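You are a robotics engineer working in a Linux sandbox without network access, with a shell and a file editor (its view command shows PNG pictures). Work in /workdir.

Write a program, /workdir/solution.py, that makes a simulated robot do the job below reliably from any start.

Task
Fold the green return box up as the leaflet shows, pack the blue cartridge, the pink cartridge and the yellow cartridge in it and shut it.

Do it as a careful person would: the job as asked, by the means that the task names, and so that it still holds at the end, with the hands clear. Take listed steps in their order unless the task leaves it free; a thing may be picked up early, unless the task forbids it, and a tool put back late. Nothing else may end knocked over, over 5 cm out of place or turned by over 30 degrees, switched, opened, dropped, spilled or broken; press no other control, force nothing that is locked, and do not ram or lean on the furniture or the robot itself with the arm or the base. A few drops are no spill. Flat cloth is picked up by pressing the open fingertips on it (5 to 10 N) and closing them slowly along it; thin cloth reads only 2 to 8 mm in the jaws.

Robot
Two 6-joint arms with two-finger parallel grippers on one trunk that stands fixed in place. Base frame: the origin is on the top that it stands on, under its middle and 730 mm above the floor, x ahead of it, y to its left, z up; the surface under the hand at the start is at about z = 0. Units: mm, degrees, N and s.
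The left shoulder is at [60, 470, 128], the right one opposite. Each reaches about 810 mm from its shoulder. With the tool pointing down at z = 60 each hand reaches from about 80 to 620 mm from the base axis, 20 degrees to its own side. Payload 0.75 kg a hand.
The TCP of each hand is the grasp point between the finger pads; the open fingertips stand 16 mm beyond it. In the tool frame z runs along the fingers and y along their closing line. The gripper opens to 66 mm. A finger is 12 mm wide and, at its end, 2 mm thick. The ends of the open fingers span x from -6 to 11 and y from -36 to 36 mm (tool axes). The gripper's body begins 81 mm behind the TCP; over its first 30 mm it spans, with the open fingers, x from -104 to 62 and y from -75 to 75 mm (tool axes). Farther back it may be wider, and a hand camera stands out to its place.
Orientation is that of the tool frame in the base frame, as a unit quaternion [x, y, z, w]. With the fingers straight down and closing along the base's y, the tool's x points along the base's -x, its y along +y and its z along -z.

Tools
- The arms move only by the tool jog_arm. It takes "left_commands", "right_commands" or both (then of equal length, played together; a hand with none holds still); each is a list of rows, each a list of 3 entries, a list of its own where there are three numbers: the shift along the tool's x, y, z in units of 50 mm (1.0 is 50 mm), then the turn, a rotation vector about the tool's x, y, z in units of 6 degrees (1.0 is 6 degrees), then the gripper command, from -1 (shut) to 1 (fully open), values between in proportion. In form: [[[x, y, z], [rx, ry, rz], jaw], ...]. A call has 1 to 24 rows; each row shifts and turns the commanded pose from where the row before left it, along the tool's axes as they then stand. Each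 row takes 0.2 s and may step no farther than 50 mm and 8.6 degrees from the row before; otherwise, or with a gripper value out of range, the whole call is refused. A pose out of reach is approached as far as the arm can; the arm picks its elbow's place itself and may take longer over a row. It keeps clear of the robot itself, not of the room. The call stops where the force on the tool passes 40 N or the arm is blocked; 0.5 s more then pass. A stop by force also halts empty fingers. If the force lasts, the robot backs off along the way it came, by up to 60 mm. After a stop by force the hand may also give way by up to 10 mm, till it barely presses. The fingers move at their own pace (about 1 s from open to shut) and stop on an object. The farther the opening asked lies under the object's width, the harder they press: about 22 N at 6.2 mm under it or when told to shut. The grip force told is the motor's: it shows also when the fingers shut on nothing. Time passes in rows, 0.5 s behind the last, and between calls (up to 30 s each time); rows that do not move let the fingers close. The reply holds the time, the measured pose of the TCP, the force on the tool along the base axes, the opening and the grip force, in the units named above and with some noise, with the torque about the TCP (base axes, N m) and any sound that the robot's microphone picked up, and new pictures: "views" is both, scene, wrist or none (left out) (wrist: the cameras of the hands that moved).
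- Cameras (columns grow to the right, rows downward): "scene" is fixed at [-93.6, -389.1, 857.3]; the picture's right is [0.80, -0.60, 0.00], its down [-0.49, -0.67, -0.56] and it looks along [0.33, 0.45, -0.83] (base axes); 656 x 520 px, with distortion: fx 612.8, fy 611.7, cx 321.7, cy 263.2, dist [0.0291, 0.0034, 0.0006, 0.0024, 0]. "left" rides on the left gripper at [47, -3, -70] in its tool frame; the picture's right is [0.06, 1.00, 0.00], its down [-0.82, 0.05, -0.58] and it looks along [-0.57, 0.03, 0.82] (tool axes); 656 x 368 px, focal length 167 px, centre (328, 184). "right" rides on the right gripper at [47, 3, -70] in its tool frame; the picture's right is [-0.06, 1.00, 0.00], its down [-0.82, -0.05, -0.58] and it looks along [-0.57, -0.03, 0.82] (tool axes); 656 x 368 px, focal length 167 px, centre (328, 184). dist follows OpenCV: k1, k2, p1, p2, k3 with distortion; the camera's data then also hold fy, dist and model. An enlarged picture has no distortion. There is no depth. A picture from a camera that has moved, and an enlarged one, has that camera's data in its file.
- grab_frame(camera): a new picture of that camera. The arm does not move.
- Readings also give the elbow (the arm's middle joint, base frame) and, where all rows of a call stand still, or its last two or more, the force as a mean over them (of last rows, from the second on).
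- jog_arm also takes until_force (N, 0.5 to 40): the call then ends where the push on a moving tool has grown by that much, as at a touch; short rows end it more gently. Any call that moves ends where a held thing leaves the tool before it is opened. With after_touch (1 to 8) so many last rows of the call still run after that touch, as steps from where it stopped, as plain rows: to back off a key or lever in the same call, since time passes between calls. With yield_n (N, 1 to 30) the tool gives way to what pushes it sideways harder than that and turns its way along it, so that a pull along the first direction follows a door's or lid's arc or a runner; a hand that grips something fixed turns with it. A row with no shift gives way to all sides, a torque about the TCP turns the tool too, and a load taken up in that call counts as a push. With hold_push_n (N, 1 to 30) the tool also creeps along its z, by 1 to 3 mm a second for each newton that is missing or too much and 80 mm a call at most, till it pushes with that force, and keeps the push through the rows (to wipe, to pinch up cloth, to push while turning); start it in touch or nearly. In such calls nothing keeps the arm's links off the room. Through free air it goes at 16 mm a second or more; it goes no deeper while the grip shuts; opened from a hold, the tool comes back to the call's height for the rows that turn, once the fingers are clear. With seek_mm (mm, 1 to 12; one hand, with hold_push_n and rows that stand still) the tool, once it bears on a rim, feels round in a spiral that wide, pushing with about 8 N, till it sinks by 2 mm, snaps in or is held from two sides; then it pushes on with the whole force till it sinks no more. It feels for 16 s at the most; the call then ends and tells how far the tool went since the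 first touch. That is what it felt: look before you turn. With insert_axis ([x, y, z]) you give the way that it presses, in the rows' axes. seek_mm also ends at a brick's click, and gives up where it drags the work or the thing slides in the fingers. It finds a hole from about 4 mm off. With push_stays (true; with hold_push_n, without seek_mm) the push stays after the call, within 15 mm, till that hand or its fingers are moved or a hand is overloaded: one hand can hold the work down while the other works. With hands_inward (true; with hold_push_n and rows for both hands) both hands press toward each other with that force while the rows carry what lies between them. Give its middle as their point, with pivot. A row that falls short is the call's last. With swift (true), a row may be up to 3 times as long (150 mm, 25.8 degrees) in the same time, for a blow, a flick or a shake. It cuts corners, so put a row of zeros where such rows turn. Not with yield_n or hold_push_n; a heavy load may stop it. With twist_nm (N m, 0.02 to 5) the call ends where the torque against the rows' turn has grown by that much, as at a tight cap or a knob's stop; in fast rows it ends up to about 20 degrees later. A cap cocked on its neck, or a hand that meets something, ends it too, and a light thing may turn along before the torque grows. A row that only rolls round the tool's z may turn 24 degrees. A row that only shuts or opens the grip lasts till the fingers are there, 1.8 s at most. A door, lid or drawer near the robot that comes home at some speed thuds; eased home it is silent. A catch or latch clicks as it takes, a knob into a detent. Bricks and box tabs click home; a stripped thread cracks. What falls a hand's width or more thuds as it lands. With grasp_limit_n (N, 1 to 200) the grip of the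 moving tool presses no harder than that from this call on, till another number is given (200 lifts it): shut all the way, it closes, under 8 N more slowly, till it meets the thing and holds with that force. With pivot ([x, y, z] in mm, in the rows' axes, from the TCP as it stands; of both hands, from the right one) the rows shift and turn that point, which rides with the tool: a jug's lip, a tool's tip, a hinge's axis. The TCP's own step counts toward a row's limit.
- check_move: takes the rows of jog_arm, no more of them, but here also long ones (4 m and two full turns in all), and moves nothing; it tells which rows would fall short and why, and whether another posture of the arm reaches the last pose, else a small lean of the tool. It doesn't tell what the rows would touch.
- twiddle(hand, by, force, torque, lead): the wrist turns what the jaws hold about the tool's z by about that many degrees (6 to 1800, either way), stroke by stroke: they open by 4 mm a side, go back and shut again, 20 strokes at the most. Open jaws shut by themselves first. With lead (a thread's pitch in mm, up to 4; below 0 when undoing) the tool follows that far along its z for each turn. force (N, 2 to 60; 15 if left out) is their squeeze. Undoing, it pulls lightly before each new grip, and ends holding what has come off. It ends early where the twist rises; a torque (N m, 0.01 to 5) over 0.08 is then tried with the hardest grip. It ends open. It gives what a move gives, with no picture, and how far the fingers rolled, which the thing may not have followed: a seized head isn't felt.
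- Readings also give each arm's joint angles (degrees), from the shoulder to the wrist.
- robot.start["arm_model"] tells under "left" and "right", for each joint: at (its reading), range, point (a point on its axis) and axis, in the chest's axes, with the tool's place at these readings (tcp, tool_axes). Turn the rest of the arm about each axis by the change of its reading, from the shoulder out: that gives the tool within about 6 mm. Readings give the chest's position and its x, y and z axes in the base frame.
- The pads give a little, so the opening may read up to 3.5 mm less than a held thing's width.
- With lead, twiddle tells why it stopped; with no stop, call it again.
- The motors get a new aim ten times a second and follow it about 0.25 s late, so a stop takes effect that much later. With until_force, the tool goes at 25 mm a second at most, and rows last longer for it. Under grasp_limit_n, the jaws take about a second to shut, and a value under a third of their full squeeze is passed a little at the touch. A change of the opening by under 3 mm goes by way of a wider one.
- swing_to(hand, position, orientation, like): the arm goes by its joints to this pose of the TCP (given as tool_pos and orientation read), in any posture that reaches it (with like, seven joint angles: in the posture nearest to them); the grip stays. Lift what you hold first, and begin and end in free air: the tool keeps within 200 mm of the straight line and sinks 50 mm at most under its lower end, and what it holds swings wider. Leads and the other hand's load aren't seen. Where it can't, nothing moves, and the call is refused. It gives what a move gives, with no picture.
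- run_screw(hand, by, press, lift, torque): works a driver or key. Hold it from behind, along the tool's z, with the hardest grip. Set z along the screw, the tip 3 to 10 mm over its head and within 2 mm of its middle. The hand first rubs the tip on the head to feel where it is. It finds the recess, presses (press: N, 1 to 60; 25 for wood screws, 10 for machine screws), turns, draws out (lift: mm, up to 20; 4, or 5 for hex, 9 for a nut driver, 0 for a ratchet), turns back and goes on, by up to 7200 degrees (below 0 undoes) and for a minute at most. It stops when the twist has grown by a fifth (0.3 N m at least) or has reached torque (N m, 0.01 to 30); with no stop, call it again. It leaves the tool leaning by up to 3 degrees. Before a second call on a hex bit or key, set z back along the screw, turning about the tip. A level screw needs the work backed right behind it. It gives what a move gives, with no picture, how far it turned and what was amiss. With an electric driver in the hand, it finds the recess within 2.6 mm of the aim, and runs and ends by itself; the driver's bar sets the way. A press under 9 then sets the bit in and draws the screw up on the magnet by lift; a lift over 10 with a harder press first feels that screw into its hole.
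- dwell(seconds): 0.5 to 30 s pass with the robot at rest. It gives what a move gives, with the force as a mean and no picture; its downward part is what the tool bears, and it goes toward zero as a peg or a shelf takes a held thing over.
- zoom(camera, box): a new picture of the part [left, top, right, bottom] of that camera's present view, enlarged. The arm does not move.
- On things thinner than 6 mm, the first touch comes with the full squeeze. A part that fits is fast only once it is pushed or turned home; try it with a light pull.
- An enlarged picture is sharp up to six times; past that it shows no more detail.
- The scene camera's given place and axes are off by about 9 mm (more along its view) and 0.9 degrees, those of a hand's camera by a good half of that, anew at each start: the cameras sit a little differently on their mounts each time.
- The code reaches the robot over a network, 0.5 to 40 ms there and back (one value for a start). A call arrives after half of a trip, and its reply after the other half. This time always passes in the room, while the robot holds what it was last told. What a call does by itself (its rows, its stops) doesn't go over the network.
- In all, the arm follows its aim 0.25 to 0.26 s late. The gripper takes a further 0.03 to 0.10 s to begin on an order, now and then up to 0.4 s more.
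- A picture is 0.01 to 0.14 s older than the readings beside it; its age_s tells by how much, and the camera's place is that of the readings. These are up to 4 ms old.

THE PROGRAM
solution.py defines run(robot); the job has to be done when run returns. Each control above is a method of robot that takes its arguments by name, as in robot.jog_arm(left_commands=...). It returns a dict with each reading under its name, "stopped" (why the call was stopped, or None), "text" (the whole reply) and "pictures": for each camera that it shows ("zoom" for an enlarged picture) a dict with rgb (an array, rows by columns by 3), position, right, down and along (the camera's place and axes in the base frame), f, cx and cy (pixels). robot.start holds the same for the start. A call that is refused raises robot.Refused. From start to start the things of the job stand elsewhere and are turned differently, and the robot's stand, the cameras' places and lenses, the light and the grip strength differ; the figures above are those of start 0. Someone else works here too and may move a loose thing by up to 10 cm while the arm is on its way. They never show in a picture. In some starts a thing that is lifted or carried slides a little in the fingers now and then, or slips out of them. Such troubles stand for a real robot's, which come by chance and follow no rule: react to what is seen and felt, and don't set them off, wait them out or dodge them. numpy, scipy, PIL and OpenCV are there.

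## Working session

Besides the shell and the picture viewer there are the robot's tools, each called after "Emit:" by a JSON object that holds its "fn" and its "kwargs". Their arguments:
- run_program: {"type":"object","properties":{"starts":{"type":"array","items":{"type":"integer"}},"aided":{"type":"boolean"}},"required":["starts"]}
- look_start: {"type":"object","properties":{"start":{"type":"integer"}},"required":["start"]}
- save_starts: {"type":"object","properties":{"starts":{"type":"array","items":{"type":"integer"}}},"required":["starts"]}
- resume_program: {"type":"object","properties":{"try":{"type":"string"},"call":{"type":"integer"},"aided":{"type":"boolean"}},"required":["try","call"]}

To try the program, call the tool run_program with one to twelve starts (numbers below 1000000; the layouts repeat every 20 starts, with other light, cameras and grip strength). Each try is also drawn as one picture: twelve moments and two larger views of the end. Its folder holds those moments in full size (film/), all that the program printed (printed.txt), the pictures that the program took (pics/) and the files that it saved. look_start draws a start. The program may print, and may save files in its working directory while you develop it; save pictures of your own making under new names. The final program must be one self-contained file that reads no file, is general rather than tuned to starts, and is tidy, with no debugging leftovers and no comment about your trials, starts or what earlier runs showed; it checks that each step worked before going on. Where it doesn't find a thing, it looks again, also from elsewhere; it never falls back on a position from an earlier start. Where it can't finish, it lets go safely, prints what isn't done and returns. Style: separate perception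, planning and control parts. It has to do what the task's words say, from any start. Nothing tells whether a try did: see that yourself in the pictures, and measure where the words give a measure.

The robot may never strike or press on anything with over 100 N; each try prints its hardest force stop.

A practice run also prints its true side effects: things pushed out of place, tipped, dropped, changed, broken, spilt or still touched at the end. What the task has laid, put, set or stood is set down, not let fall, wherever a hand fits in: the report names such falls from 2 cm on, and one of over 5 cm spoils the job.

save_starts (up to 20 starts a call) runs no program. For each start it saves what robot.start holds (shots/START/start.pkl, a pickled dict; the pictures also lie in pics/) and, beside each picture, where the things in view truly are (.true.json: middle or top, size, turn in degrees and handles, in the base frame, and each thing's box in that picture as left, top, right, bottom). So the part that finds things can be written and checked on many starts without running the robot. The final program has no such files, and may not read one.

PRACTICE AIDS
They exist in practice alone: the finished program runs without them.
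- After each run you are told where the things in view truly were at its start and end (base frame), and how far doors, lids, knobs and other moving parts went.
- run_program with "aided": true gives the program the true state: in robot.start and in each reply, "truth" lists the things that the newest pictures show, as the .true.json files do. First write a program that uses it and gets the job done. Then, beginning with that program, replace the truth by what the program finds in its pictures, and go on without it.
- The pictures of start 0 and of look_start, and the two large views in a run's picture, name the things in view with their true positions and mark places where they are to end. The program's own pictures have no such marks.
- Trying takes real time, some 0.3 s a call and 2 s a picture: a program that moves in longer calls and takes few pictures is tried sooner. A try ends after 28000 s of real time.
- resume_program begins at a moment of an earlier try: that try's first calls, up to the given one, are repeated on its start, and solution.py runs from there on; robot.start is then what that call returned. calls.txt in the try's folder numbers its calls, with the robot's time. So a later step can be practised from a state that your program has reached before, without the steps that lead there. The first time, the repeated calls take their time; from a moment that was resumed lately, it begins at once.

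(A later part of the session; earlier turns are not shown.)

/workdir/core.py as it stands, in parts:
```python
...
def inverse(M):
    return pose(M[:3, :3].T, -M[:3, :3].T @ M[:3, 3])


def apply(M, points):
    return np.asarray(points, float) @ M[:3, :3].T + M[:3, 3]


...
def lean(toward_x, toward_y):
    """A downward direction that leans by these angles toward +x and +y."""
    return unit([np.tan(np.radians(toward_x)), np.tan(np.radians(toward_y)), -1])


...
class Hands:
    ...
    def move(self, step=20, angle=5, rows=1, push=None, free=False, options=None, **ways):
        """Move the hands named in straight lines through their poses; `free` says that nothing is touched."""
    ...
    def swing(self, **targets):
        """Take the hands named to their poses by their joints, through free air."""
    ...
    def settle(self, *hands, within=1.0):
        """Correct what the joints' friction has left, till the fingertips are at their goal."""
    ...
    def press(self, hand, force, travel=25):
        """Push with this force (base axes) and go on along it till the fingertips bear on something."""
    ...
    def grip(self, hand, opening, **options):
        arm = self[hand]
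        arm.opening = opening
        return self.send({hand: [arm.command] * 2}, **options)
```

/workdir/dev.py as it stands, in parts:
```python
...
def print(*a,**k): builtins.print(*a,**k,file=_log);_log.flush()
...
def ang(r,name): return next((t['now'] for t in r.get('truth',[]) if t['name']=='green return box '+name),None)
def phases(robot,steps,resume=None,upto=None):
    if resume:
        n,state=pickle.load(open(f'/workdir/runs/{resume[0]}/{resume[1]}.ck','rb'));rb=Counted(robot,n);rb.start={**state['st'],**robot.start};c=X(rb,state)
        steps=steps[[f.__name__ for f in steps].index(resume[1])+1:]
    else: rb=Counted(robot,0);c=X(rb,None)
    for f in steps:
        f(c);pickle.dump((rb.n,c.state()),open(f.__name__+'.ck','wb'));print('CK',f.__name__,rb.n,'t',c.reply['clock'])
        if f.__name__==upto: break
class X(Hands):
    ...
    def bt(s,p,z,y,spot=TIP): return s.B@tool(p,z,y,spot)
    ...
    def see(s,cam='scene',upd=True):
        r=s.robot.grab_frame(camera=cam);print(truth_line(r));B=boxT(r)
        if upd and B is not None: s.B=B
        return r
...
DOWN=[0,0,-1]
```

```bash
cd /workdir; cat core.py; cat dev.py; cat mk; cat lg; cat last
```

```text
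import numpy as np
import cv2
from scipy.optimize import least_squares
from scipy.spatial import cKDTree
from scipy.spatial.transform import Rotation

HANDS = ('left', 'right')
UP = np.array([0.0, 0.0, 1.0])


class Trouble(Exception):
    """A step could not be done."""


# ---------------------------------------------------------------- geometry

def unit(v):
    v = np.asarray(v, float)
    return v / np.linalg.norm(v)


def sind(a):
    return np.sin(np.radians(a))


def cosd(a):
    return np.cos(np.radians(a))


def rot(vector):
    return cv2.Rodrigues(np.asarray(vector, float))[0]


def rotvec(R):
    return Rotation.from_matrix(R).as_rotvec()


def pose(R=None, p=(0, 0, 0)):
    M = np.eye(4)
    if R is not None:
        M[:3, :3] = R
    M[:3, 3] = p
    return M


def inverse(M):
    return pose(M[:3, :3].T, -M[:3, :3].T @ M[:3, 3])


def apply(M, points):
    return np.asarray(points, float) @ M[:3, :3].T + M[:3, 3]


def shift(x=0.0, y=0.0, z=0.0):
    return pose(None, (x, y, z))


def turn(axis, degrees, about=(0, 0, 0)):
    R = rot(unit(axis) * np.radians(degrees))
    return pose(R, about - R @ np.asarray(about, float))


def planar(x, y, yaw):
    return shift(x, y) @ turn(UP, yaw)


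def yaw_of(M):
    return np.degrees(np.arctan2(M[1, 0], M[0, 0]))


def wrap(degrees, period=360):
    return (degrees + period / 2) % period - period / 2


def between(A, B, s):
    return pose(A[:3, :3] @ rot(s * rotvec(A[:3, :3].T @ B[:3, :3])), A[:3, 3] + s * (B[:3, 3] - A[:3, 3]))


def apart(A, B):
    """Distance (mm) and angle (degrees) between two poses."""
    return np.linalg.norm(A[:3, 3] - B[:3, 3]), np.degrees(np.linalg.norm(rotvec(A[:3, :3].T @ B[:3, :3])))


def nearest_rotation(columns):
    u, _, v = np.linalg.svd(columns)
    return u @ v


TIP = (2.5, 0, 16)


def lean(toward_x, toward_y):
    """A downward direction that leans by these angles toward +x and +y."""
    return unit([np.tan(np.radians(toward_x)), np.tan(np.radians(toward_y)), -1])


def tool(point, along, closing, spot=TIP):
    """The tool pose that puts its `spot` on `point`, with the fingers along `along`."""
    z = unit(along)
    y = unit(closing - z * (z @ closing))
    R = np.stack([np.cross(y, z), y, z], 1)
    return pose(R, point - R @ np.asarray(spot, float))


# ---------------------------------------------------------------- arm model

class Chain:
    """Kinematics of one arm, and how its soft joints trail their command."""
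    USED = [0, 1, 3, 4, 5, 6]
    COMPLIANCE = np.radians([0.62, 0.165, 0.165, 0.78, 0.6, 1.5])
    FRICTION = np.radians([0.30, 0.24, 0.47, 0.18, 0.16, 0.33])
    FRICTION_PER_NM = np.radians([0, 0.07, 0, 0, 0, 0])
    MASSES = np.array([0, 0.8, 0.32, 0.41, 0.12, 0.6])

    def __init__(self, start, hand):
        model = start['arm_model'][hand]
        chest = np.array([0, 0, round(start['chest position'][2])])
        self.at = np.radians(model['at'])[self.USED]
        self.limits = np.radians(model['range'])[self.USED]
        self.points = np.array(model['point'])[self.USED] + chest
        self.axes = np.array([unit(model['axis'][i]) for i in self.USED])
        self.home = pose(nearest_rotation(np.array(model['tool_axes']).T), model['tcp'] + chest)
        self.shoulder = self.points[1]

    def links(self, q):
        """The tool pose and each joint's point and axis."""
        R, p = np.eye(3), np.zeros(3)
        points, axes = np.empty((6, 3)), np.empty((6, 3))
        for i in range(6):
            points[i], axes[i] = R @ self.points[i] + p, R @ self.axes[i]
            step = rot(self.axes[i] * (q[i] - self.at[i]))
            R = R @ step
            p = points[i] - R @ self.points[i]
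        return pose(R, p) @ self.home, points, axes

    def forward(self, q):
        return self.links(q)[0]

    def solve(self, target, q):
        """Joint angles near q for this pose, or None if it is out of reach."""
        q = np.array(q, float)
        for _ in range(40):
            M, points, axes = self.links(q)
            error = np.r_[target[:3, 3] - M[:3, 3], 200 * rotvec(target[:3, :3] @ M[:3, :3].T)]
            if np.abs(error).max() < 0.02:
                return q
            J = np.r_[np.cross(axes, M[:3, 3] - points).T, 200 * axes.T]
            step = np.linalg.solve(J.T @ J + 4 * np.eye(6), J.T @ error)
            q += step * min(1, 0.4 / np.abs(step).max())
        return None

    def posture(self, target):
        """The elbow-up joint angles for this pose, or None."""
        wrist = apply(target, (0, 0, -200)) - self.shoulder
        home = self.points[4] - self.shoulder
        q = np.radians([0, 20, 85, 0, 75, 0])
        q[0] = self.at[0] + self.axes[0, 2] * np.radians(wrap(np.degrees(
            np.arctan2(wrist[1], wrist[0]) - np.arctan2(home[1], home[0]))))
        roll = self.forward(q)[:3, :3].T @ target[:3, :3]
        q[5] = np.arctan2(roll[1, 0] - roll[0, 1], roll[0, 0] + roll[1, 1]) * np.sign(self.axes[5] @ self.home[:3, 2])
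        q = self.solve(target, q)
        if q is None:
            return None
        q[[3, 5]] = np.radians(wrap(np.degrees(q[[3, 5]])))
        return q if self.allows(q) else None

    def allows(self, q, margin=3.0):
        margin = np.radians([margin, margin, margin + 12, margin, margin, margin])
        return q is not None and np.all(q > self.limits[:, 0] + margin) and np.all(q < self.limits[:, 1] - margin)

    def loading(self, q, push):
        """How far the command must lead to bear the weight and push with the fingertips; and the dead band."""
        M, points, axes = self.links(q)
        centres = np.r_[(points[:-1] + points[1:]) / 2, [apply(M, (-15, 0, -100))]]
        weight = np.array([axes[j] @ np.cross(self.MASSES[j:] @ (centres[j:] - points[j]), -9.81e-3 * UP)
                           for j in range(6)])
        torque = np.cross(axes, apply(M, TIP) - points) @ push / 1000 - weight
        return self.COMPLIANCE * torque, self.FRICTION + self.FRICTION_PER_NM * np.abs(torque)


class Arm:
    """What is known of one arm: its calibration, its goal and the command that the robot holds."""

    def __init__(self, start, hand):
        self.hand = hand
        self.chain = Chain(start, hand)
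        self.offsets = np.zeros(6)
        self.opening = 66.0
        self.read(start)
        self.restart()

    def read(self, reply):
        self.reading = pose(Rotation.from_quat(reply[self.hand + '_orientation']).as_matrix(),
                            reply[self.hand + '_tool_pos'])
        joints = np.radians(reply[self.hand + '_joint angles'])[Chain.USED]
        solved = self.chain.solve(self.reading, joints)
        self.measured = joints if solved is None else solved
        self.force = np.array(reply[self.hand + '_contact_force'])
        self.width = reply[self.hand + '_gripper_width']

    def restart(self):
        """Take up the state in which the robot's command is the measured pose."""
        self.command = self.reading
        self.q = self.measured.copy()
        self.aim = self.q.copy()
        self.play = np.zeros(6)
        self.trim = np.zeros(6)
        self.push = np.zeros(3)

    @property
    def goal(self):
        return self.chain.forward(self.q + self.offsets)

    @property
    def actual(self):
        return self.chain.forward(self.measured + self.offsets)

    @property
    def miss(self):
        """From where the fingertips are to where they should be."""
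        return apply(self.goal, TIP) - apply(self.actual, TIP)

    def joints_along(self, poses):
        q, path = self.q + self.offsets, []
        for target in poses:
            q = self.chain.solve(target, q)
            if not self.chain.allows(q):
                raise Trouble(f'the {self.hand} arm cannot reach {np.round(target[:3, 3])}')
            path.append(q - self.offsets)
        return path

    def command_for(self, q, push):
        """Take q as the next goal; the pose to command, with sag, friction and the push allowed for."""
        lead, band = self.chain.loading(q, push)
        self.play = np.clip(self.play + 3 * (q + lead - self.aim) / band, -1, 1)
        self.q, self.aim, self.push = q, q + lead, push
        return self.chain.forward(self.aim + self.play * band + self.trim)


# ---------------------------------------------------------------- control

class Hands:
    """Moves the two arms."""

    def __init__(self, robot):
        self.robot = robot
        self.arms = {hand: Arm(robot.start, hand) for hand in HANDS}
        self.reply = robot.start

    def __getitem__(self, hand):
        return self.arms[hand]

    def take(self, reply):
        self.reply = reply
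        for arm in self.arms.values():
            arm.read(reply)

    def send(self, commands, **options):
        """Play commanded poses; False if the robot cut them short."""
        count = len(next(iter(commands.values())))
        for first in range(0, count, 24):
            rows = {}
            for hand, poses in commands.items():
                arm = self[hand]
                rows[hand + '_commands'] = []
                for M in poses[first:first + 24]:
                    step = inverse(arm.command) @ M
                    rows[hand + '_commands'].append([(step[:3, 3] / 50).tolist(),
                                                     (np.degrees(rotvec(step[:3, :3])) / 6).tolist(),
                                                     float(arm.opening / 33 - 1)])
                    arm.command = M
            self.take(self.robot.jog_arm(**rows, **options))
            if self.reply['stopped'] or 'short' in self.reply['text']:
                print('  CUT', self.reply['stopped'], [l[:200] for l in self.reply['text'].split('\n') if 'short' in l])  # DEV
                for hand in commands:
                    self[hand].restart()
                return False
        return True

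    def follow(self, paths, push=None, **options):
        """Play joint paths of equal length while each hand's push goes over to the one given."""
        commands = {}
        for hand, path in paths.items():
            arm = self[hand]
            before = arm.push
            after = before if push is None or hand not in push else np.asarray(push[hand], float)
            commands[hand] = []
            last = arm.command
            for i, q in enumerate(path):
                M = arm.command_for(q, before + (after - before) * (i + 1) / len(path))
                commands[hand].append((last, M))
                last = M
        rows = {hand: [] for hand in paths}
        for steps in zip(*commands.values()):
            parts = int(max(max(d / 48, a / 8.3) for d, a in (apart(*step) for step in steps))) + 1
            for hand, (A, B) in zip(paths, steps):
                rows[hand] += [between(A, B, (k + 1) / parts) for k in range(parts)]
        return self.send(rows, **options)

    def move(self, step=20, angle=5, rows=1, push=None, free=False, options=None, **ways):
        """Move the hands named in straight lines through their poses; `free` says that nothing is touched."""
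        ways = {hand: [self[hand].goal] + (way if isinstance(way, list) else [way]) for hand, way in ways.items()}
        poses = {hand: [] for hand in ways}
        for legs in zip(*(zip(way[:-1], way[1:]) for way in ways.values())):
            parts = max(rows, int(max(max(d / step, a / angle) for d, a in (apart(*leg) for leg in legs))) + 1)
            for hand, (A, B) in zip(ways, legs):
                poses[hand] += [between(A, B, (k + 1) / parts) for k in range(parts)]
        done = self.follow({hand: self[hand].joints_along(poses[hand]) for hand in ways}, push, **(options or {}))
        if done and free:
            for hand in ways:
                arm = self[hand]
                arm.trim += 0.35 * (arm.q - arm.measured)
        return done

    def swing(self, **targets):
        """Take the hands named to their poses by their joints, through free air."""
        ends = {}
        for hand, target in targets.items():
            q = self[hand].chain.posture(target)
            if q is None:
                raise Trouble(f'the {hand} arm cannot reach {np.round(target[:3, 3])}')
            ends[hand] = q - self[hand].offsets
        pace = np.radians([4, 4, 5, 7, 7, 7.5])
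        parts = int(max(np.abs((q - self[hand].q) / pace).max() for hand, q in ends.items())) + 2
        return self.follow({hand: list(np.linspace(self[hand].q, q, parts + 1)[1:]) for hand, q in ends.items()})

    def settle(self, *hands, within=1.0):
        """Correct what the joints' friction has left, till the fingertips are at their goal."""
        for _ in range(4):
            commands = {}
            for hand in hands:
                arm = self[hand]
                if np.linalg.norm(arm.miss) < within:
                    continue
                error = arm.q - arm.measured
                band = arm.chain.loading(arm.q, arm.push)[1]
                wrong = np.abs(error) > np.radians(0.07)
                same = wrong & (error * arm.play > 0)
                arm.trim += np.where(same, 0.9 * error, 0)
                arm.play = np.where(wrong & ~same, 0.75 * np.sign(error), arm.play)
                commands[hand] = [arm.chain.forward(arm.aim + arm.play * band + arm.trim)] * 2
            if not commands or not self.send(commands):
                return

    def press(self, hand, force, travel=25):
        """Push with this force (base axes) and go on along it till the fingertips bear on something."""
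        arm = self[hand]
        way = unit(force)
        start = apply(arm.goal, TIP)
        for _ in range(8):
            before = apply(arm.actual, TIP)
            if not self.follow({hand: [arm.q] * 3}, {hand: force}):
                return False
            ahead = -arm.miss @ way
            arm.q = arm.joints_along([pose(None, ahead * way) @ arm.goal])[0]
            if abs(ahead) < 0.8 and np.linalg.norm(apply(arm.actual, TIP) - before) < 1.5:
                return True
            if (apply(arm.goal, TIP) - start) @ way > travel:
                break
        return False

    def grip(self, hand, opening, **options):
        arm = self[hand]
        arm.opening = opening
        return self.send({hand: [arm.command] * 2}, **options)
import pickle,builtins
np.set_printoptions(precision=1,suppress=True,linewidth=200)
_log=open('log.txt','w')
def print(*a,**k): builtins.print(*a,**k,file=_log);_log.flush()
class Counted:
    def __init__(s,robot,n): s._r=robot;s.n=n;s.start=robot.start;s.Refused=robot.Refused
    def __getattr__(s,k):
        f=getattr(s._r,k)
        def g(**kw):
            s.n+=1;r=f(**kw)
            o=[l[:150] for l in r.get('text','').split('\n') if 'sound' in l or 'heard' in l or 'click' in l or 'thud' in l]
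            if o: print('  #',s.n,o)
            return r
        return g
def truth_line(r):
    o=[]
    for t in r.get('truth',[]):
        n=t['name']
        if n=='green return box': o.insert(0,f"box{t['centre']} yaw{t['yaw']} tilt{t['tilt']}")
        elif 'now' in t and n.startswith('green'): o.append(''.join(w[0] for w in n[17:].split()).upper()+f"={t['now']:.0f}")
    return '    '+' '.join(o[:1]+sorted(o[1:]))
def boxT(r):
    b=next((t for t in r['truth'] if t['name']=='green return box'),None)
    return None if b is None else planar(b['centre'][0],b['centre'][1],b['yaw'])
def ang(r,name): return next((t['now'] for t in r.get('truth',[]) if t['name']=='green return box '+name),None)
def phases(robot,steps,resume=None,upto=None):
    if resume:
        n,state=pickle.load(open(f'/workdir/runs/{resume[0]}/{resume[1]}.ck','rb'));rb=Counted(robot,n);rb.start={**state['st'],**robot.start};c=X(rb,state)
        steps=steps[[f.__name__ for f in steps].index(resume[1])+1:]
    else: rb=Counted(robot,0);c=X(rb,None)
    for f in steps:
        f(c);pickle.dump((rb.n,c.state()),open(f.__name__+'.ck','wb'));print('CK',f.__name__,rb.n,'t',c.reply['clock'])
        if f.__name__==upto: break
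class X(Hands):
    def __init__(s,robot,state):
        Hands.__init__(s,robot)
        if state:
            s.B=state['B'];s.st=state['st']
            for h in HANDS: s[h].__dict__.update(state['a'][h])
        else:
            s.B=boxT(s.reply);s.st={k:v for k,v in s.reply.items() if k not in('pictures','truth')}
            s['left'].offsets=np.radians([0.28,-0.05,0.11,-1.13,-0.18,1.5]);s['right'].offsets=np.radians([-0.19,0.12,-0.44,-0.08,1.04,-2.5])
    def state(s): return dict(a={h:{k:v for k,v in s[h].__dict__.items() if k!='chain'} for h in HANDS},B=s.B,st=s.st)
    def bt(s,p,z,y,spot=TIP): return s.B@tool(p,z,y,spot)
    def bv(s,v): return s.B[:3,:3]@v
    def see(s,cam='scene',upd=True):
        r=s.robot.grab_frame(camera=cam);print(truth_line(r));B=boxT(r)
        if upd and B is not None: s.B=B
        return r
    def sh(s,tag,h):
        a=s[h];R=s.B[:3,:3].T
        print(tag,h[0],'#%d'%s.robot.n,'tip',apply(inverse(s.B)@a.actual,TIP),'err',-R@a.miss,'F',R@a.force,a.width)
DOWN=[0,0,-1]
#!/bin/bash
cd /workdir; cat core.py dev.py "$@" > solution.py; python -c "import ast;ast.parse(open('solution.py').read())"
#!/bin/bash
cat $(/workdir/last $1)/log.txt | sed 's/ [A-Z]*=-\?0\b//g; s/\.0\b//g; s/  */ /g; s/\[ /[/g' | sed ':a;N;$!ba;s/\n box/ | box/g'
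#!/bin/bash
ls -d /workdir/runs/* | tail -${1:-1} | head -1
```

```bash
cd /workdir; cat e4.py; cat t.py
```

```text
def drag(c): pass
def hold(c,x,y=-35):
    H=lambda z:c.bt([x,y,z],lean(0,35),[-1,0,0],(11,0,16))
    c['right'].opening=66
    c.swing(right=H(80));c.move(right=H(20),step=10,free=True);c.move(right=H(7),step=3,free=True);c.settle('right');c.sh('over','right')
    print(c.press('right',[0,0,-24]));c.sh('held','right');c.see()
def rs(c):
    c['left'].opening=66
    c.swing(left=c.bt([130,60,100],lean(-24,0),[1,0,0]))
    hold(c,-40,-10)
    for tl,op,fx in[(24,0,5),(24,0,8),(24,0,11),(17,0,8),(30,0,8),(45,0,8),(14,66,8),(25,66,8),(35,66,8),(24,0,8),(25,66,5),(25,66,11)]:
        S=(2.5,op/2,16);c['left'].opening=op
        at=lambda:apply(inverse(c.B)@c['left'].actual,S)[[0,2]]
        L=lambda x,z:c.bt([x,20,z],lean(-tl,0),[1,0,0],S)
        c.move(left=L(135,20),free=True,push=dict(left=[0,0,0]));c.move(left=L(135,3),step=4,push=dict(left=[0,0,-3]));c.move(left=L(135,12),push=dict(left=[0,0,0]),step=4)
        c.move(left=L(148,10),free=True,step=5);c.move(left=L(145,1.5),step=2,push=dict(left=[0,0,-2]));p=at();z0=p[1];o=f'{tl} {op} {fx} touch{p}'
        c.move(left=L(140.5,z0),step=2,rows=6,push=dict(left=c.bv([-fx,0,-2.5])));o+=f' edge{at()}'
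        for dz in(0,2,4,8):
            c.move(left=L(140.5,z0+dz),rows=4,push=dict(left=c.bv([-fx,0,0])));r=c.robot.grab_frame(camera='left');o+=f" {at()}{ang(r,'right side')}"
        print(o)
        c.move(left=L(150,12),push=dict(left=[0,0,0]),rows=3);c.see()
def run(robot): phases(robot,[drag,rs],('024_start13','drag'))
from lib0 import *
exec(open('kin.py').read())
from scipy.optimize import least_squares
from scipy.spatial import cKDTree
half=[(0,-183.5),(28,-183.5),(29,-186.5),(63,-186.5),(64,-183.5),(76,-183.5),(79,-126.3),(79,-120.5),(83,-120.5),(83,-117.3),(128.5,-117.3),(138.5,-97),(138.5,-59),(140.5,-59),(140.5,59),(138.5,59),(138.5,97),(128.5,117.3),(84.5,117.3),(84.5,59),(82.5,59),(82.5,119.7),(78.5,119.7),(78.5,126),(86,126.5),(98,134),(110,149),(127,180),(127,205),(78.5,225),(78.5,232.6),(73,232.6),(61,281.6),(0,281.6)]
slot=[(27,-57.3),(65,-57.3),(65,-52),(27,-52),(27,-57.3)]
pts=[];nrm=[]
for poly in(half,slot):
  for sg in(1,-1):
    for a,b in zip(poly[:-1],poly[1:]):
        a=np.array(a)*[sg,1];b=np.array(b)*[sg,1];L=np.linalg.norm(b-a)
        for t in np.arange(0,L,0.5): pts.append(a+(b-a)*t/L);nrm.append([(b-a)[1]/L,-(b-a)[0]/L])
pts=np.array(pts);nrm=np.array(nrm);tree=cKDTree(pts)
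def camT(p): 
    u,_,v=np.linalg.svd(np.stack([p['right'],p['down'],p['along']],1));return T(u@v,p['position'])
def contour(p):
    im=cv2.GaussianBlur(p['rgb'].astype('f4'),(0,0),0.8);g=(im[...,1]-im[...,0])/(im[...,1]+im[...,0]+10)
    m=g>0.09
    v=im.max(2);dark=(~m)&(v<60);dark=cv2.morphologyEx(dark.astype('u1'),cv2.MORPH_OPEN,np.ones((5,5)));dark=cv2.dilate(dark,np.ones((9,9)))>0
    e=m&~(cv2.erode(m.astype('u1'),np.ones((3,3)))>0)&~dark
    y,x=np.nonzero(e);gy,gx=np.gradient(g);n=np.c_[gx[y,x],gy[y,x]];k=np.linalg.norm(n,axis=1)+1e-6
    return np.c_[x,y]-n/k[:,None]*np.clip((g[y,x]-0.09)/k,-1,1)[:,None]
def back(C,p,uv):
    d=np.c_[(uv[:,0]+.5-p['cx'])/p['f'],(uv[:,1]+.5-p['cy'])/p['f'],np.ones(len(uv))]@C[:3,:3].T
    t=(3-C[2,3])/np.minimum(d[:,2],-1e-3);return (C[:3,3]+d*t[:,None])[:,:2],t
def fit(C0,p):
    uv=contour(p);x=np.zeros(6);mk=lambda x:T(rv(x[:3])@C0[:3,:3],C0[:3,3]+x[3:])
    for sc in[12,12,8,8,5,5,3,3,2,1,1,.6,.6]:
        P,t=back(mk(x),p,uv);d,i=tree.query(P);ok=(d/t*p['f']<3*sc+1)&(t<400)
        w=p['f']/t[ok]
        f=lambda x:np.r_[((back(mk(x),p,uv[ok])[0]-pts[i[ok]])*nrm[i[ok]]).sum(1)*w,x[:3]*20,x[3:]*.1]
        x=least_squares(f,x,loss='cauchy',f_scale=sc,max_nfev=5,x_scale=[.01]*3+[1]*3).x
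    return mk(x),ok.sum(),np.median(np.abs(f(x)))
if __name__=='__main__':
  st,data=pickle.load(open('runs/005_start13/cal.pkl','rb'))
  B=T(rvd([0,0,1],-7.15),[295,174,0]);out=[]
  for h,cmd,r in data:
    p=r['pictures'][h];C0=inv(B)@camT(p);C,n,res=fit(C0,p)
    M=meas(r,h);Mt=B@C@inv(camT(p))@M
    ch=Chain(st,h)
    print(h,n,'%.2f'%res,'dR',np.degrees(logm(Mt[:3,:3]@M[:3,:3].T)),'dRtool',np.degrees(logm(M[:3,:3].T@Mt[:3,:3])),'dp',Mt[:3,3]-M[:3,3],'q',np.degrees(qof(r,h)).round(),'fk %.1f %.1f'%dist(ch.fk(qof(r,h)),M))
    out.append((h,qof(r,h),M,Mt,n))
  pickle.dump((st,out),open('calfit.pkl','wb'))
```

```bash
cd /workdir; ls runs; ls v | tail -50; ls runs/021_start13 runs/021_start13/pics | head -60; cat runs/021_start13/log.txt | head -60
```

```text
002_start17
003_start1
004_start1
005_start13
006_start13
007_start13
008_start1
009_start13
010_start13
011_start13
012_start13
013_start13
014_start13
015_start13
016_start13
017_start13
018_start13
019_start13
020_start13
021_start13
022_start13
023_start1007
023_start13
023_start4
024_start13
025_start13
026_start13
027_start13
a.png
b.png
m0.png
m1.png
rect.png
runs/021_start13:
calls.txt
film
film.png
log.txt
pics
printed.txt
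rec.pkl
rs.ck
solution.py

runs/021_start13/pics:
016_scene.json
016_scene.png
025_scene.json
025_scene.png
028_scene.json
028_scene.png
032_left.json
032_left.png
034_left.json
034_left.png
035_left.json
035_left.png
036_left.json
036_left.png
037_left.json
037_left.png
042_scene.json
042_scene.png
046_left.json
046_left.png
048_left.json
048_left.png
049_left.json
049_left.png
050_left.json
050_left.png
051_left.json
051_left.png
056_scene.json
056_scene.png
060_left.json
060_left.png
062_left.json
062_left.png
063_left.json
063_left.png
064_left.json
064_left.png
065_left.json
065_left.png
070_scene.json
070_scene.png
074_left.json
074_left.png
076_left.json
076_left.png
077_left.json
077_left.png
held right #18 tip [-20.  -28.    8.9] err [-0.   5.5 -0.7] F [-1.6 -9.5 18.4] 66.1 
    box[210.0, 83.0, 2.0] yaw-7.0 tilt0 BW=0 FW=0 IW=0 LBE=0 LFE=0 LS=0 RBE=0 RFE=0 RLW=0 RS=0 WT=0
    box[211.0, 84.0, 2.0] yaw-7.0 tilt0 BW=0 FW=0 IW=0 LBE=0 LFE=0 LS=0 RBE=0 RFE=0 RLW=0 RS=0 WT=0
VAR 10 0 14
touch left #24 tip [147.4  46.2   1.2] err [ 1.4 -1.3  2.2] F [ 6.4 -2.   6.4] 0.0 
edge left #25 tip [139.   51.6   1.4] err [11.5  4.1  2.4] F [12.5 -4.  -0.2] 0.0 
[137.3   1.4]0.5 [136.9   3.4]2.3 [137.1   4.2]3.0 [136.8   5.5]4.1 [125.9   7.1]1.0
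    box[209.0, 88.0, 2.0] yaw-6.0 tilt0 BW=0 FW=0 IW=0 LBE=0 LFE=0 LS=0 RBE=0 RFE=0 RLW=0 RS=1 WT=0
VAR 25 0 14
touch left #36 tip [148.2  48.3   1.5] err [2.2 0.8 2.5] F [11.4 -6.6  1.5] 0.0 
edge left #37 tip [138.5  53.9   1.4] err [11.   6.4  2.4] F [12.4 -4.2  1.1] 0.0 
[137.6   2.2]1.9 [136.9   3.9]3.9 [136.8   4.4]4.6 [136.7   6.1]6.2 [136.3   7.3]7.3
    box[208.0, 90.0, 2.0] yaw-4.0 tilt0 BW=0 FW=0 IW=0 LBE=0 LFE=0 LS=0 RBE=0 RFE=0 RLW=0 RS=-0 WT=0
VAR 40 0 14
touch left #48 tip [147.9  47.9   2. ] err [1.9 0.4 3. ] F [ 6.3 -5.1  0.9] 0.0 
edge left #49 tip [137.4  53.7   1.9] err [9.9 6.2 2.9] F [12.8 -4.7  1.4] 0.0 
[136.7   1.8]0.0 [136.    2.3]0.0 [130.    5.2]-0.0 [126.7   7.9]-0.0 [126.    8.8]-0.0
    box[205.0, 94.0, 2.0] yaw-2.0 tilt0 BW=0 FW=0 IW=0 LBE=0 LFE=0 LS=0 RBE=0 RFE=0 RLW=0 RS=-0 WT=0
VAR 48 0 14
touch left #60 tip [149.2  48.7   1.9] err [3.2 1.2 2.9] F [12.1 -6.5  1.6] 0.0 
edge left #61 tip [139.6  53.    2. ] err [12.1  5.5  3. ] F [17.3 -4.6  2.4] 0.0 
[138.7   2.3]0.6 [138.4   2.6]1.0 [138.    3.6]1.7 [137.6   5.7]3.8 [137.1   7.8]5.9
    box[203.0, 96.0, 2.0] yaw-1.0 tilt0 BW=0 FW=0 IW=0 LBE=0 LFE=0 LS=0 RBE=0 RFE=0 RLW=0 RS=0 WT=0
VAR 10 0 22
touch left #72 tip [147.6  48.1   1.1] err [1.6 0.6 2.1] F [ 5.1 -2.5  1.3] 0.0 
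edge left #73 tip [137.3  56.9   1.1] err [17.8  9.4  2.1] F [14.1 -3.1 -1.1] 0.0 
[136.3   3.1]2.0 [135.6   4.4]3.2 [117.7   7.2]1.1 [117.2   8.3]1.1 [116.4  11.1]1.1
    box[200.0, 99.0, 2.0] yaw2.0 tilt0 BW=0 FW=0 IW=0 LBE=0 LFE=0 LS=0 RBE=0 RFE=0 RLW=0 RS=1 WT=0
VAR 25 0 22
touch left #84 tip [147.   46.    1.4] err [ 1.  -1.5  2.4] F [ 6.7 -5.9  4.1] 0.0 
edge left #85 tip [136.5  56.4   1.4] err [17.   8.9  2.4] F [14.5 -2.6  1.5] 0.0 
[135.4   1.8]2.6 [135.    3.8]4.4 [134.7   5.5]6.3 [134.7   6.1]7.2 [134.3   9.1]10.0
    box[197.0, 103.0, 2.0] yaw4.0 tilt0 BW=0 FW=0 IW=0 LBE=0 LFE=0 LS=0 RBE=0 RFE=0 RLW=0 RS=-0 WT=0
VAR 40 0 22
touch left #96 tip [147.4  46.7   1.5] err [ 1.4 -0.8  2.5] F [ 8.2 -4.9  2.2] 0.0 
edge left #97 tip [134.3  54.4   1.5] err [14.8  6.9  2.5] F [13.3 -3.6  1.7] 0.0 
[133.2   1.7]0.0 [132.5   2.2]0.0 [122.4   6. ]-0.0 [118.   7.]-0.0 [117.7   9.4]-0.0
    box[192.0, 107.0, 2.0] yaw9.0 tilt0 BW=0 FW=0 IW=0 LBE=0 LFE=0 LS=0 RBE=0 RFE=0 RLW=0 RS=-0 WT=0
CK rs 104 t 115.5
```

View /workdir/start0/pics/000_scene.png

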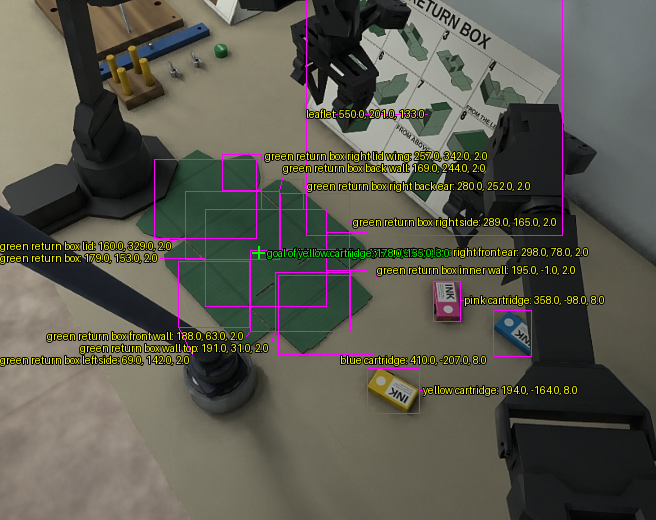

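```bash
cd /workdir; ls runs/*/pics | grep -i zoom | grep png | head -40; for d in runs/*; do n=$(ls $d/pics 2>/dev/null | grep -c zoom.png); [ $n -gt 0 ] && echo $d $n; done; cat mos.py; cat shots/13/pics/000_scene.true.json | head -c 2500
```

```text
001_zoom.png
002_zoom.png
003_zoom.png
004_zoom.png
001_zoom.png
002_zoom.png
003_zoom.png
004_zoom.png
005_zoom.png
006_zoom.png
007_zoom.png
008_zoom.png
009_zoom.png
010_zoom.png
011_zoom.png
012_zoom.png
013_zoom.png
045_zoom.png
048_zoom.png
005_zoom.png
006_zoom.png
009_zoom.png
010_zoom.png
014_zoom.png
015_zoom.png
019_zoom.png
020_zoom.png
013_zoom.png
014_zoom.png
016_zoom.png
017_zoom.png
019_zoom.png
020_zoom.png
022_zoom.png
023_zoom.png
runs/002_start17 4
runs/003_start1 13
runs/005_start13 2
runs/008_start1 8
runs/014_start13 8
import sys,glob
from PIL import Image, ImageDraw
def mos(fs,out,cols=2,scale=1.0):
    ims=[Image.open(f).convert('RGB') for f in fs]
    ims=[i.resize((int(i.size[0]*scale),int(i.size[1]*scale)),Image.LANCZOS) for i in ims]
    W=max(i.size[0] for i in ims);H=max(i.size[1] for i in ims)
    m=Image.new('RGB',(cols*W,((len(ims)+cols-1)//cols)*H))
    for k,i in enumerate(ims):
        ImageDraw.Draw(i).text((3,3),fs[k].split('/')[-1],fill=(255,255,0))
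        m.paste(i,((k%cols)*W,(k//cols)*H))
    m.save(out)
if __name__=='__main__':
    mos(sys.argv[4:],sys.argv[1],int(sys.argv[2]),float(sys.argv[3]))
{"time_s": 0.0, "things": [{"name": "green return box", "centre": [295.0, 174.0, 2.0], "size": [163.0, 123.0, 3.0], "yaw": -7.0, "tilt": 0, "foot_top_z": [0.0, 3.0], "box": [261, 220, 393, 308]}, {"name": "blue cartridge", "centre": [189.0, -112.0, 8.0], "size": [66.0, 39.0, 16.0], "yaw": 153.0, "tilt": 0, "foot_top_z": [0.0, 16.0], "box": [346, 420, 404, 456]}, {"name": "green return box inside", "top": [295.0, 176.0, 3.0], "size": [136.0, 86.0], "yaw": -7.0}, {"name": "pink cartridge", "centre": [448.0, -62.0, 8.0], "size": [66.0, 39.0, 16.0], "yaw": 85.0, "tilt": 0, "foot_top_z": [0.0, 16.0], "box": [485, 297, 531, 346]}, {"name": "yellow cartridge", "centre": [424.0, -152.0, 8.0], "size": [66.0, 39.0, 16.0], "yaw": 16.0, "tilt": 0, "foot_top_z": [0.0, 16.0], "box": [516, 349, 548, 393]}, {"name": "green return box right side", "centre": [404.0, 160.0, 2.0], "moves": "turns", "axis": [-0.12, -0.99, 0.0], "pivot": [375.0, 164.0, 2.0], "now": -0.0, "shut_open": [90.0, 0.0], "box": [357, 211, 426, 271]}, {"name": "green return box right front ear", "centre": [393.0, 73.0, 2.0], "handles": [[386.0, 51.0, 2.0]], "moves": "turns", "axis": [-0.99, 0.12, 0.0], "pivot": [398.0, 102.0, 2.0], "now": -0.0, "shut_open": [90.0, 0.0], "box": [394, 259, 440, 298]}, {"name": "green return box right back ear", "centre": [415.0, 247.0, 2.0], "handles": [[413.0, 270.0, 2.0]], "moves": "turns", "axis": [0.99, -0.12, 0.0], "pivot": [412.0, 218.0, 2.0], "now": 0.0, "shut_open": [90.0, 0.0], "box": [344, 191, 388, 221]}, {"name": "green return box front wall", "centre": [283.0, 84.0, 2.0], "moves": "turns", "axis": [-0.99, 0.12, 0.0], "pivot":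 [287.0, 113.0, 2.0], "now": -0.0, "shut_open": [90.0, 0.0], "box": [292, 271, 414, 338]}, {"name": "green return box back wall", "centre": [306.0, 264.0, 2.0], "moves": "turns", "axis": [0.99, -0.12, 0.0], "pivot": [302.0, 235.0, 2.0], "now": -0.0, "shut_open": [90.0, 0.0], "box": [248, 198, 357, 251]}, {"name": "green return box wall top", "centre": [279.0, 52.0, 2.0], "moves": "turns", "axis": [-0.99, 0.12, 0.0], "pivot": [280.0, 55.0, 2.0], "now": -0.0, "shut_open": [90.0, 0.0], "box": [310, 300, 413, 340]}, {"name": "green return box inner wall", "centre": [275.0, 20.0, 2.0], "handles": [[273.0, -1.0, 2.0]], "moves": "turns", "axis": [-0.99, 0.12, 0.0], "pivot": [279.0, 48.0, 2.0], "now": -0.0, "shut_open": [90.0, 0.0], "box": [311, 302, 431, 371]}, {"name": "green return box right lid wing", "centre": [414.0, 340.0, 2.0], "handles":
```

```bash
cd /workdir; python mos.py v/a.png 2 1 runs/021_start13/pics/0{46,51,60,63}_left.png
```

```text
(no output)
```

View /workdir/v/a.png

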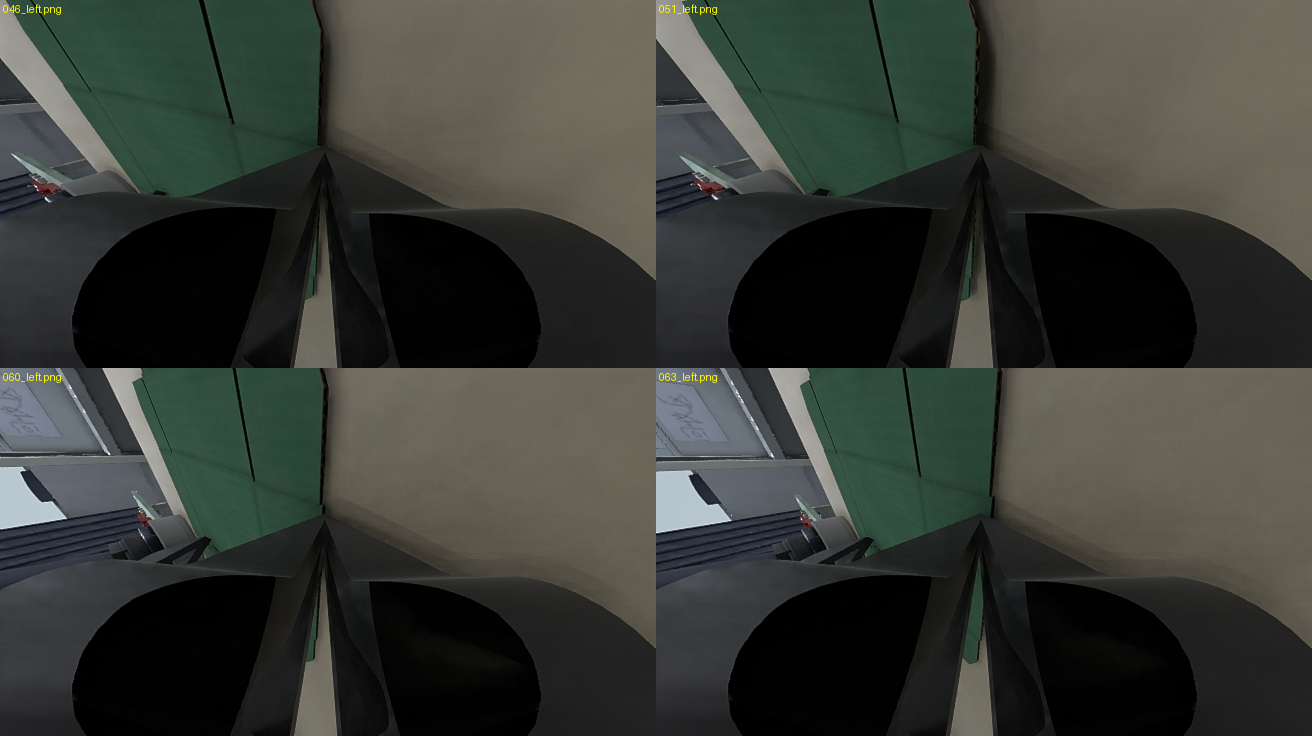

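```bash
cd /workdir; cat > e5.py <<'E'
def drag(c): pass
def rs(c):
    c['left'].opening=66
    c.swing(left=c.bt([110,20,80],DOWN,[1,0,0]))
    for xin,fz,op2,tl in[(78.5,8,50,0),(78.5,15,50,0),(81.5,12,45,0),(80,12,40,8),(80,12,40,-8),(78.5,20,50,0)]:
        a=c['left'];a.opening=66
        def tips():
            M=inverse(c.B)@a.actual
            return apply(M,[(2.5,-a.width/2,16),(2.5,a.width/2,16)])[:,[0,2]].ravel()
        L=lambda x,z,t,op:c.bt([x,20,z],lean(-t,0),[1,0,0],(2.5,-op/2,16))
        t0=-2.6 if tl==0 else -2.6
        c.move(left=L(xin,15,t0,66),free=True,push=dict(left=[0,0,0]));c.move(left=L(xin,8,t0,66),step=3,free=True);c.settle('left')
        c.move(left=L(xin,4,t0,66),step=2,rows=3);c.press('left',[0,0,-fz]);o=f'{xin} {fz} {op2} touch{tips()} {"truth" in c.reply}'
        z0=tips()[1]
        for op in(60,55,op2):
            c.grip('left',op);o+=f' w{a.width}{tips()}'
        print(o);o='   '
        x0=tips()[0];w=a.width
        for t in(1,4,8):
            c.move(left=L(x0,z0,t,w),rows=3);r=c.robot.grab_frame(camera='left');o+=f" w{a.width}{tips()}{ang(r,'right side')}"
        print(o)
        c.grip('left',66);c.move(left=L(xin,15,0,66),push=dict(left=[0,0,0]),rows=3);c.see()
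def run(robot): phases(robot,[drag,rs],('024_start13','drag'))
E
./mk e5.py
```

```text
(no output)
```

Emit:
{"fn": "resume_program", "kwargs": {"try": "runs/024_start13", "call": 22, "aided": true}}

```text
start 13: the program ran to its end; ended at 137 s after 123 calls; force stops 0; side effects: none; picture: runs/028_start13/film.png
truly, at the start (base frame, mm): green return box middle [295.0, 174.0, 2.0], turned -7.0 degrees; blue cartridge middle [189.0, -112.0, 8.0], turned 153.0 degrees; green return box inside top [295.0, 176.0, 3.0], turned -7.0 degrees; pink cartridge middle [448.0, -62.0, 8.0], turned 85.0 degrees; yellow cartridge middle [424.0, -152.0, 8.0], turned 16.0 degrees; green return box right side middle [404.0, 160.0, 2.0], turned to -0.0 degrees (shut 90.0, open 0.0); green return box right front ear middle [393.0, 73.0, 2.0], turned to -0.0 degrees (shut 90.0, open 0.0); green return box right back ear middle [415.0, 247.0, 2.0], turned to 0.0 degrees (shut 90.0, open 0.0); green return box front wall middle [283.0, 84.0, 2.0], turned to -0.0 degrees (shut 90.0, open 0.0); green return box back wall middle [306.0, 264.0, 2.0], turned to -0.0 degrees (shut 90.0, open 0.0); green return box wall top middle [279.0, 52.0, 2.0], turned to -0.0 degrees (shut 90.0, open 0.0); green return box inner wall middle [275.0, 20.0, 2.0], turned to -0.0 degrees (shut 90.0, open 0.0); green return box right lid wing middle [414.0, 340.0, 2.0], turned to 0.0 degrees (shut 90.0, open 0.0); green return box lid middle [316.0, 349.0, 2.0], turned to -0.0 degrees (shut 90.0, open 0.0); leaflet middle [598.0, 319.0, 133.0], turned -88.0 degrees; green return box left side middle [185.0, 187.0, 2.0], turned to -0.0 degrees (shut 90.0, open 0.0)
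truly, at the end (base frame, mm): green return box middle [277.0, 42.0, 2.0], turned -6.0 degrees; blue cartridge middle [154.0, -188.0, 8.0], turned 174.0 degrees; green return box inside top [277.0, 44.0, 3.0], turned -6.0 degrees; pink cartridge middle [448.0, -62.0, 8.0], turned 85.0 degrees; yellow cartridge middle [424.0, -152.0, 8.0], turned 16.0 degrees; green return box right side middle [387.0, 32.0, 2.0], turned to -0.0 degrees (shut 90.0, open 0.0); green return box right back ear middle [395.0, 119.0, 2.0], turned to 0.3 degrees (shut 90.0, open 0.0); green return box right front ear middle [378.0, -56.0, 2.0], turned to 0.2 degrees (shut 90.0, open 0.0); green return box back wall middle [286.0, 133.0, 2.0], turned to -0.0 degrees (shut 90.0, open 0.0); green return box front wall middle [268.0, -48.0, 2.0], turned to 0.2 degrees (shut 90.0, open 0.0); green return box right lid wing middle [391.0, 211.0, 2.0], turned to 0.0 degrees (shut 90.0, open 0.0); green return box wall top middle [265.0, -80.0, 2.0], turned to 0.0 degrees (shut 90.0, open 0.0); green return box lid middle [294.0, 218.0, 2.0], turned to 0.0 degrees (shut 90.0, open 0.0); green return box inner wall middle [262.0, -112.0, 2.0], turned to -0.0 degrees (shut 90.0, open 0.0); green return box left side middle [167.0, 53.0, 2.0], turned to 0.1 degrees (shut 90.0, open 0.0); green return box left back ear middle [175.0, 140.0, 2.0], turned to 0.1 degrees (shut 90.0, open 0.0)
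truly, parts that move: green return box right side turns from 90 (shut) to 0 (open) degrees: -0 at the start, -0.1 to 0.1 on the way, -0 at the end; green return box right front ear turns from 90 (shut) to 0 (open) degrees: -0 at the start, -0 to 0.2 on the way, 0.2 at the end; green return box right back ear turns from 90 (shut) to 0 (open) degrees: 0 at the start, 0 to 0.3 on the way, 0.3 at the end; green return box front wall turns from 90 (shut) to 0 (open) degrees: -0 at the start, -0 to 0.2 on the way, 0.2 at the end; green return box back wall turns from 90 (shut) to 0 (open) degrees: -0 at the start, -0 to 0.1 on the way, -0 at the end; green return box wall top turns from 90 (shut) to 0 (open) degrees: -0 at the start, -0 to -0 on the way, 0 at the end; green return box inner wall turns from 90 (shut) to 0 (open) degrees: -0 at the start, -0 to -0 on the way, -0 at the end; green return box right lid wing turns from 90 (shut) to 0 (open) degrees: 0 at the start, 0 to 0.1 on the way, 0 at the end
```

```bash
cd /workdir; ./lg
```

```text
78.5 8 50 touch[78.7 4.4 144.6 7.5] True w60.2[80.6 4.2 140.7 6.8] w55.2[81.6 4.3 136.7 6.4] w50.6[83.3 4.2 133.8 6.1]
 w50[83.4 5. 133.4 4.5]-0 w49.8[84. 7.4 133.7 4.2]-0.1 w49.6[84.7 10.8 133.9 4.5]-0.1 | box[213, 57, 2] yaw-4 tilt0
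78.5 15 50 touch[78.4 4.2 144.1 7. ] True w60[78.8 4.4 138.8 6.6] w55[79.8 4.2 134.8 6.2] w50.4[80.8 4.1 131.2 5.9]
 w50.3[81. 4.9 131.3 4.4]-0 w49.7[81.4 7.3 131.1 4.3]-0.1 w49.2[82.2 10.7 131. 4.3]-0.1 | box[222, 56, 2] yaw-4 tilt0
81.5 12 45 touch[79.6 4.4 144.9 7.2] True w60.7[80. 4.2 140.7 6.4] w55.6[81.2 4.3 136.8 6.1] w45.6[84.8 4.4 130.3 5.8]
 w45.5[84.5 4.9 130. 4.3]-0 w45.4[84.6 7.5 129.8 4.3]-0 w45.1[85.4 10.3 130.1 4.2]-0.1 | box[234, 52, 2] yaw-4 tilt0
80 12 40 touch[80.7 4.2 146.3 7.2] True w59.8[81.7 4.5 141.4 6.9] w54.9[82.8 4.1 137.7 6.2] w40.4[87.8 4.1 128.2 5.7]
 w39.7[87.9 4.8 127.6 4.4]-0 w39.7[88.3 7. 128. 4.4]-0 w39.5[88.5 9.3 127.6 4.3]-0 | box[252, 49, 2] yaw-5 tilt0
80 12 40 touch[79.8 4.2 145. 6.8] True w60.6[80.2 4.2 140.8 6.2] w55[81.4 4.2 136.3 6. ] w40.5[85.6 4.2 126.1 5.3]
 w40.3[85.4 4.8 125.7 4.3]-0 w39.8[85.6 6.7 125.3 4.1]-0 w39.5[86.4 9.4 125.5 4.2]-0 | box[269, 45, 2] yaw-5 tilt0
78.5 20 50 touch[77.9 4. 143. 7. ] True w60.2[77.7 4.2 137.9 6.3] w55.2[78.6 4.1 133.8 5.9] w50.8[79.5 3.9 130.3 5.3]
 w50.1[79.8 4.7 129.9 4. ]-0.1 w49.7[80.4 7.2 130. 4. ]-0.1 w49.2[81. 10.3 129.8 4.2]-0.1 | box[277, 42, 2] yaw-6 tilt0
CK rs 145 t 137.4
```

```bash
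cd /workdir; cat > e5.py <<'E'
def drag(c): pass
def rs(c):
    c['left'].opening=66
    c.swing(left=c.bt([110,20,80],DOWN,[1,0,0]))
    for xin,fz,op2,t0 in[(78.5,10,55,3),(78.5,16,50,3),(81,14,50,3),(78,14,50,4),(78,22,45,2.6),(78.5,14,40,3)]:
        a=c['left'];a.opening=66
        def tips():
            M=inverse(c.B)@a.actual
            return apply(M,[(2.5,-a.width/2,16),(2.5,a.width/2,16)])[:,[0,2]].ravel()
        L=lambda x,z,t,op:c.bt([x,20,z],lean(-t,0),[1,0,0],(2.5,-op/2,16))
        c.move(left=L(xin,15,t0,66),free=True,push=dict(left=[0,0,0]));c.move(left=L(xin,8,t0,66),step=3,free=True);c.settle('left')
        c.move(left=L(xin,4,t0,66),step=2,rows=3);c.press('left',[0,0,-fz]);o=f'{xin} {fz} {op2} touch{tips()} {ang(c.reply,"right side")}'
        z0=tips()[1]
        for op in(60,op2):
            c.grip('left',op);o+=f' w{a.width}{tips()}{c.reply["left_grasp_force"]}'
        print(o);o='   '
        x0=tips()[0];w=a.width
        for t in(0,-3,-8):
            c.move(left=L(x0,z0,t,w),rows=3);r=c.robot.grab_frame(camera='left');o+=f" w{a.width}{tips()}{ang(r,'right side')}"
        print(o)
        c.move(left=L(x0,z0+2,0,w),push=dict(left=[0,0,0]),rows=3);c.grip('left',66);c.move(left=L(xin,15,0,66),rows=3);c.see()
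def run(robot): phases(robot,[drag,rs],('024_start13','drag'))
E
./mk e5.py
```

```text
(no output)
```

Emit:
{"fn": "resume_program", "kwargs": {"try": "runs/024_start13", "call": 22, "aided": true}}

```text
start 13: the program ran to its end; ended at 136 s after 116 calls; force stops 0; side effects: none; picture: runs/029_start13/film.png
truly, at the start (base frame, mm): green return box middle [295.0, 174.0, 2.0], turned -7.0 degrees; blue cartridge middle [189.0, -112.0, 8.0], turned 153.0 degrees; green return box inside top [295.0, 176.0, 3.0], turned -7.0 degrees; pink cartridge middle [448.0, -62.0, 8.0], turned 85.0 degrees; yellow cartridge middle [424.0, -152.0, 8.0], turned 16.0 degrees; green return box right side middle [404.0, 160.0, 2.0], turned to -0.0 degrees (shut 90.0, open 0.0); green return box right front ear middle [393.0, 73.0, 2.0], turned to -0.0 degrees (shut 90.0, open 0.0); green return box right back ear middle [415.0, 247.0, 2.0], turned to 0.0 degrees (shut 90.0, open 0.0); green return box front wall middle [283.0, 84.0, 2.0], turned to -0.0 degrees (shut 90.0, open 0.0); green return box back wall middle [306.0, 264.0, 2.0], turned to -0.0 degrees (shut 90.0, open 0.0); green return box wall top middle [279.0, 52.0, 2.0], turned to -0.0 degrees (shut 90.0, open 0.0); green return box inner wall middle [275.0, 20.0, 2.0], turned to -0.0 degrees (shut 90.0, open 0.0); green return box right lid wing middle [414.0, 340.0, 2.0], turned to 0.0 degrees (shut 90.0, open 0.0); green return box lid middle [316.0, 349.0, 2.0], turned to -0.0 degrees (shut 90.0, open 0.0); leaflet middle [598.0, 319.0, 133.0], turned -88.0 degrees; green return box left side middle [185.0, 187.0, 2.0], turned to -0.0 degrees (shut 90.0, open 0.0)
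truly, at the end (base frame, mm): green return box middle [187.0, 61.0, 2.0], turned -1.0 degrees; blue cartridge middle [154.0, -188.0, 8.0], turned 174.0 degrees; green return box inside top [187.0, 63.0, 3.0], turned -1.0 degrees; pink cartridge middle [448.0, -62.0, 8.0], turned 85.0 degrees; yellow cartridge middle [424.0, -152.0, 8.0], turned 16.0 degrees; green return box right side middle [297.0, 58.0, 2.0], turned to 0.0 degrees (shut 90.0, open 0.0); green return box right back ear middle [299.0, 146.0, 2.0], turned to 0.5 degrees (shut 90.0, open 0.0); green return box right front ear middle [295.0, -29.0, 2.0], turned to 0.4 degrees (shut 90.0, open 0.0); green return box back wall middle [189.0, 152.0, 2.0], turned to 0.0 degrees (shut 90.0, open 0.0); green return box front wall middle [185.0, -30.0, 2.0], turned to 0.3 degrees (shut 90.0, open 0.0); green return box right lid wing middle [289.0, 238.0, 2.0], turned to 0.1 degrees (shut 90.0, open 0.0); green return box wall top middle [184.0, -62.0, 2.0], turned to -0.0 degrees (shut 90.0, open 0.0); green return box lid middle [191.0, 237.0, 2.0], turned to -0.1 degrees (shut 90.0, open 0.0); green return box inner wall middle [183.0, -94.0, 2.0], turned to -0.1 degrees (shut 90.0, open 0.0); green return box left side middle [76.0, 64.0, 2.0], turned to 0.1 degrees (shut 90.0, open 0.0); green return box left back ear middle [79.0, 151.0, 2.0], turned to 0.2 degrees (shut 90.0, open 0.0)
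truly, parts that move: green return box right side turns from 90 (shut) to 0 (open) degrees: -0 at the start, -0 to 11.9 on the way, 0 at the end; green return box right front ear turns from 90 (shut) to 0 (open) degrees: -0 at the start, -0 to 0.4 on the way, 0.4 at the end; green return box right back ear turns from 90 (shut) to 0 (open) degrees: 0 at the start, 0 to 0.5 on the way, 0.5 at the end; green return box front wall turns from 90 (shut) to 0 (open) degrees: -0 at the start, -0 to 0.8 on the way, 0.3 at the end; green return box back wall turns from 90 (shut) to 0 (open) degrees: -0 at the start, -0 to 0.4 on the way, 0 at the end; green return box wall top turns from 90 (shut) to 0 (open) degrees: -0 at the start, -0 to -0 on the way, -0 at the end; green return box inner wall turns from 90 (shut) to 0 (open) degrees: -0 at the start, -0.1 to -0 on the way, -0.1 at the end; green return box right lid wing turns from 90 (shut) to 0 (open) degrees: 0 at the start, 0 to 0.1 on the way, 0.1 at the end
```

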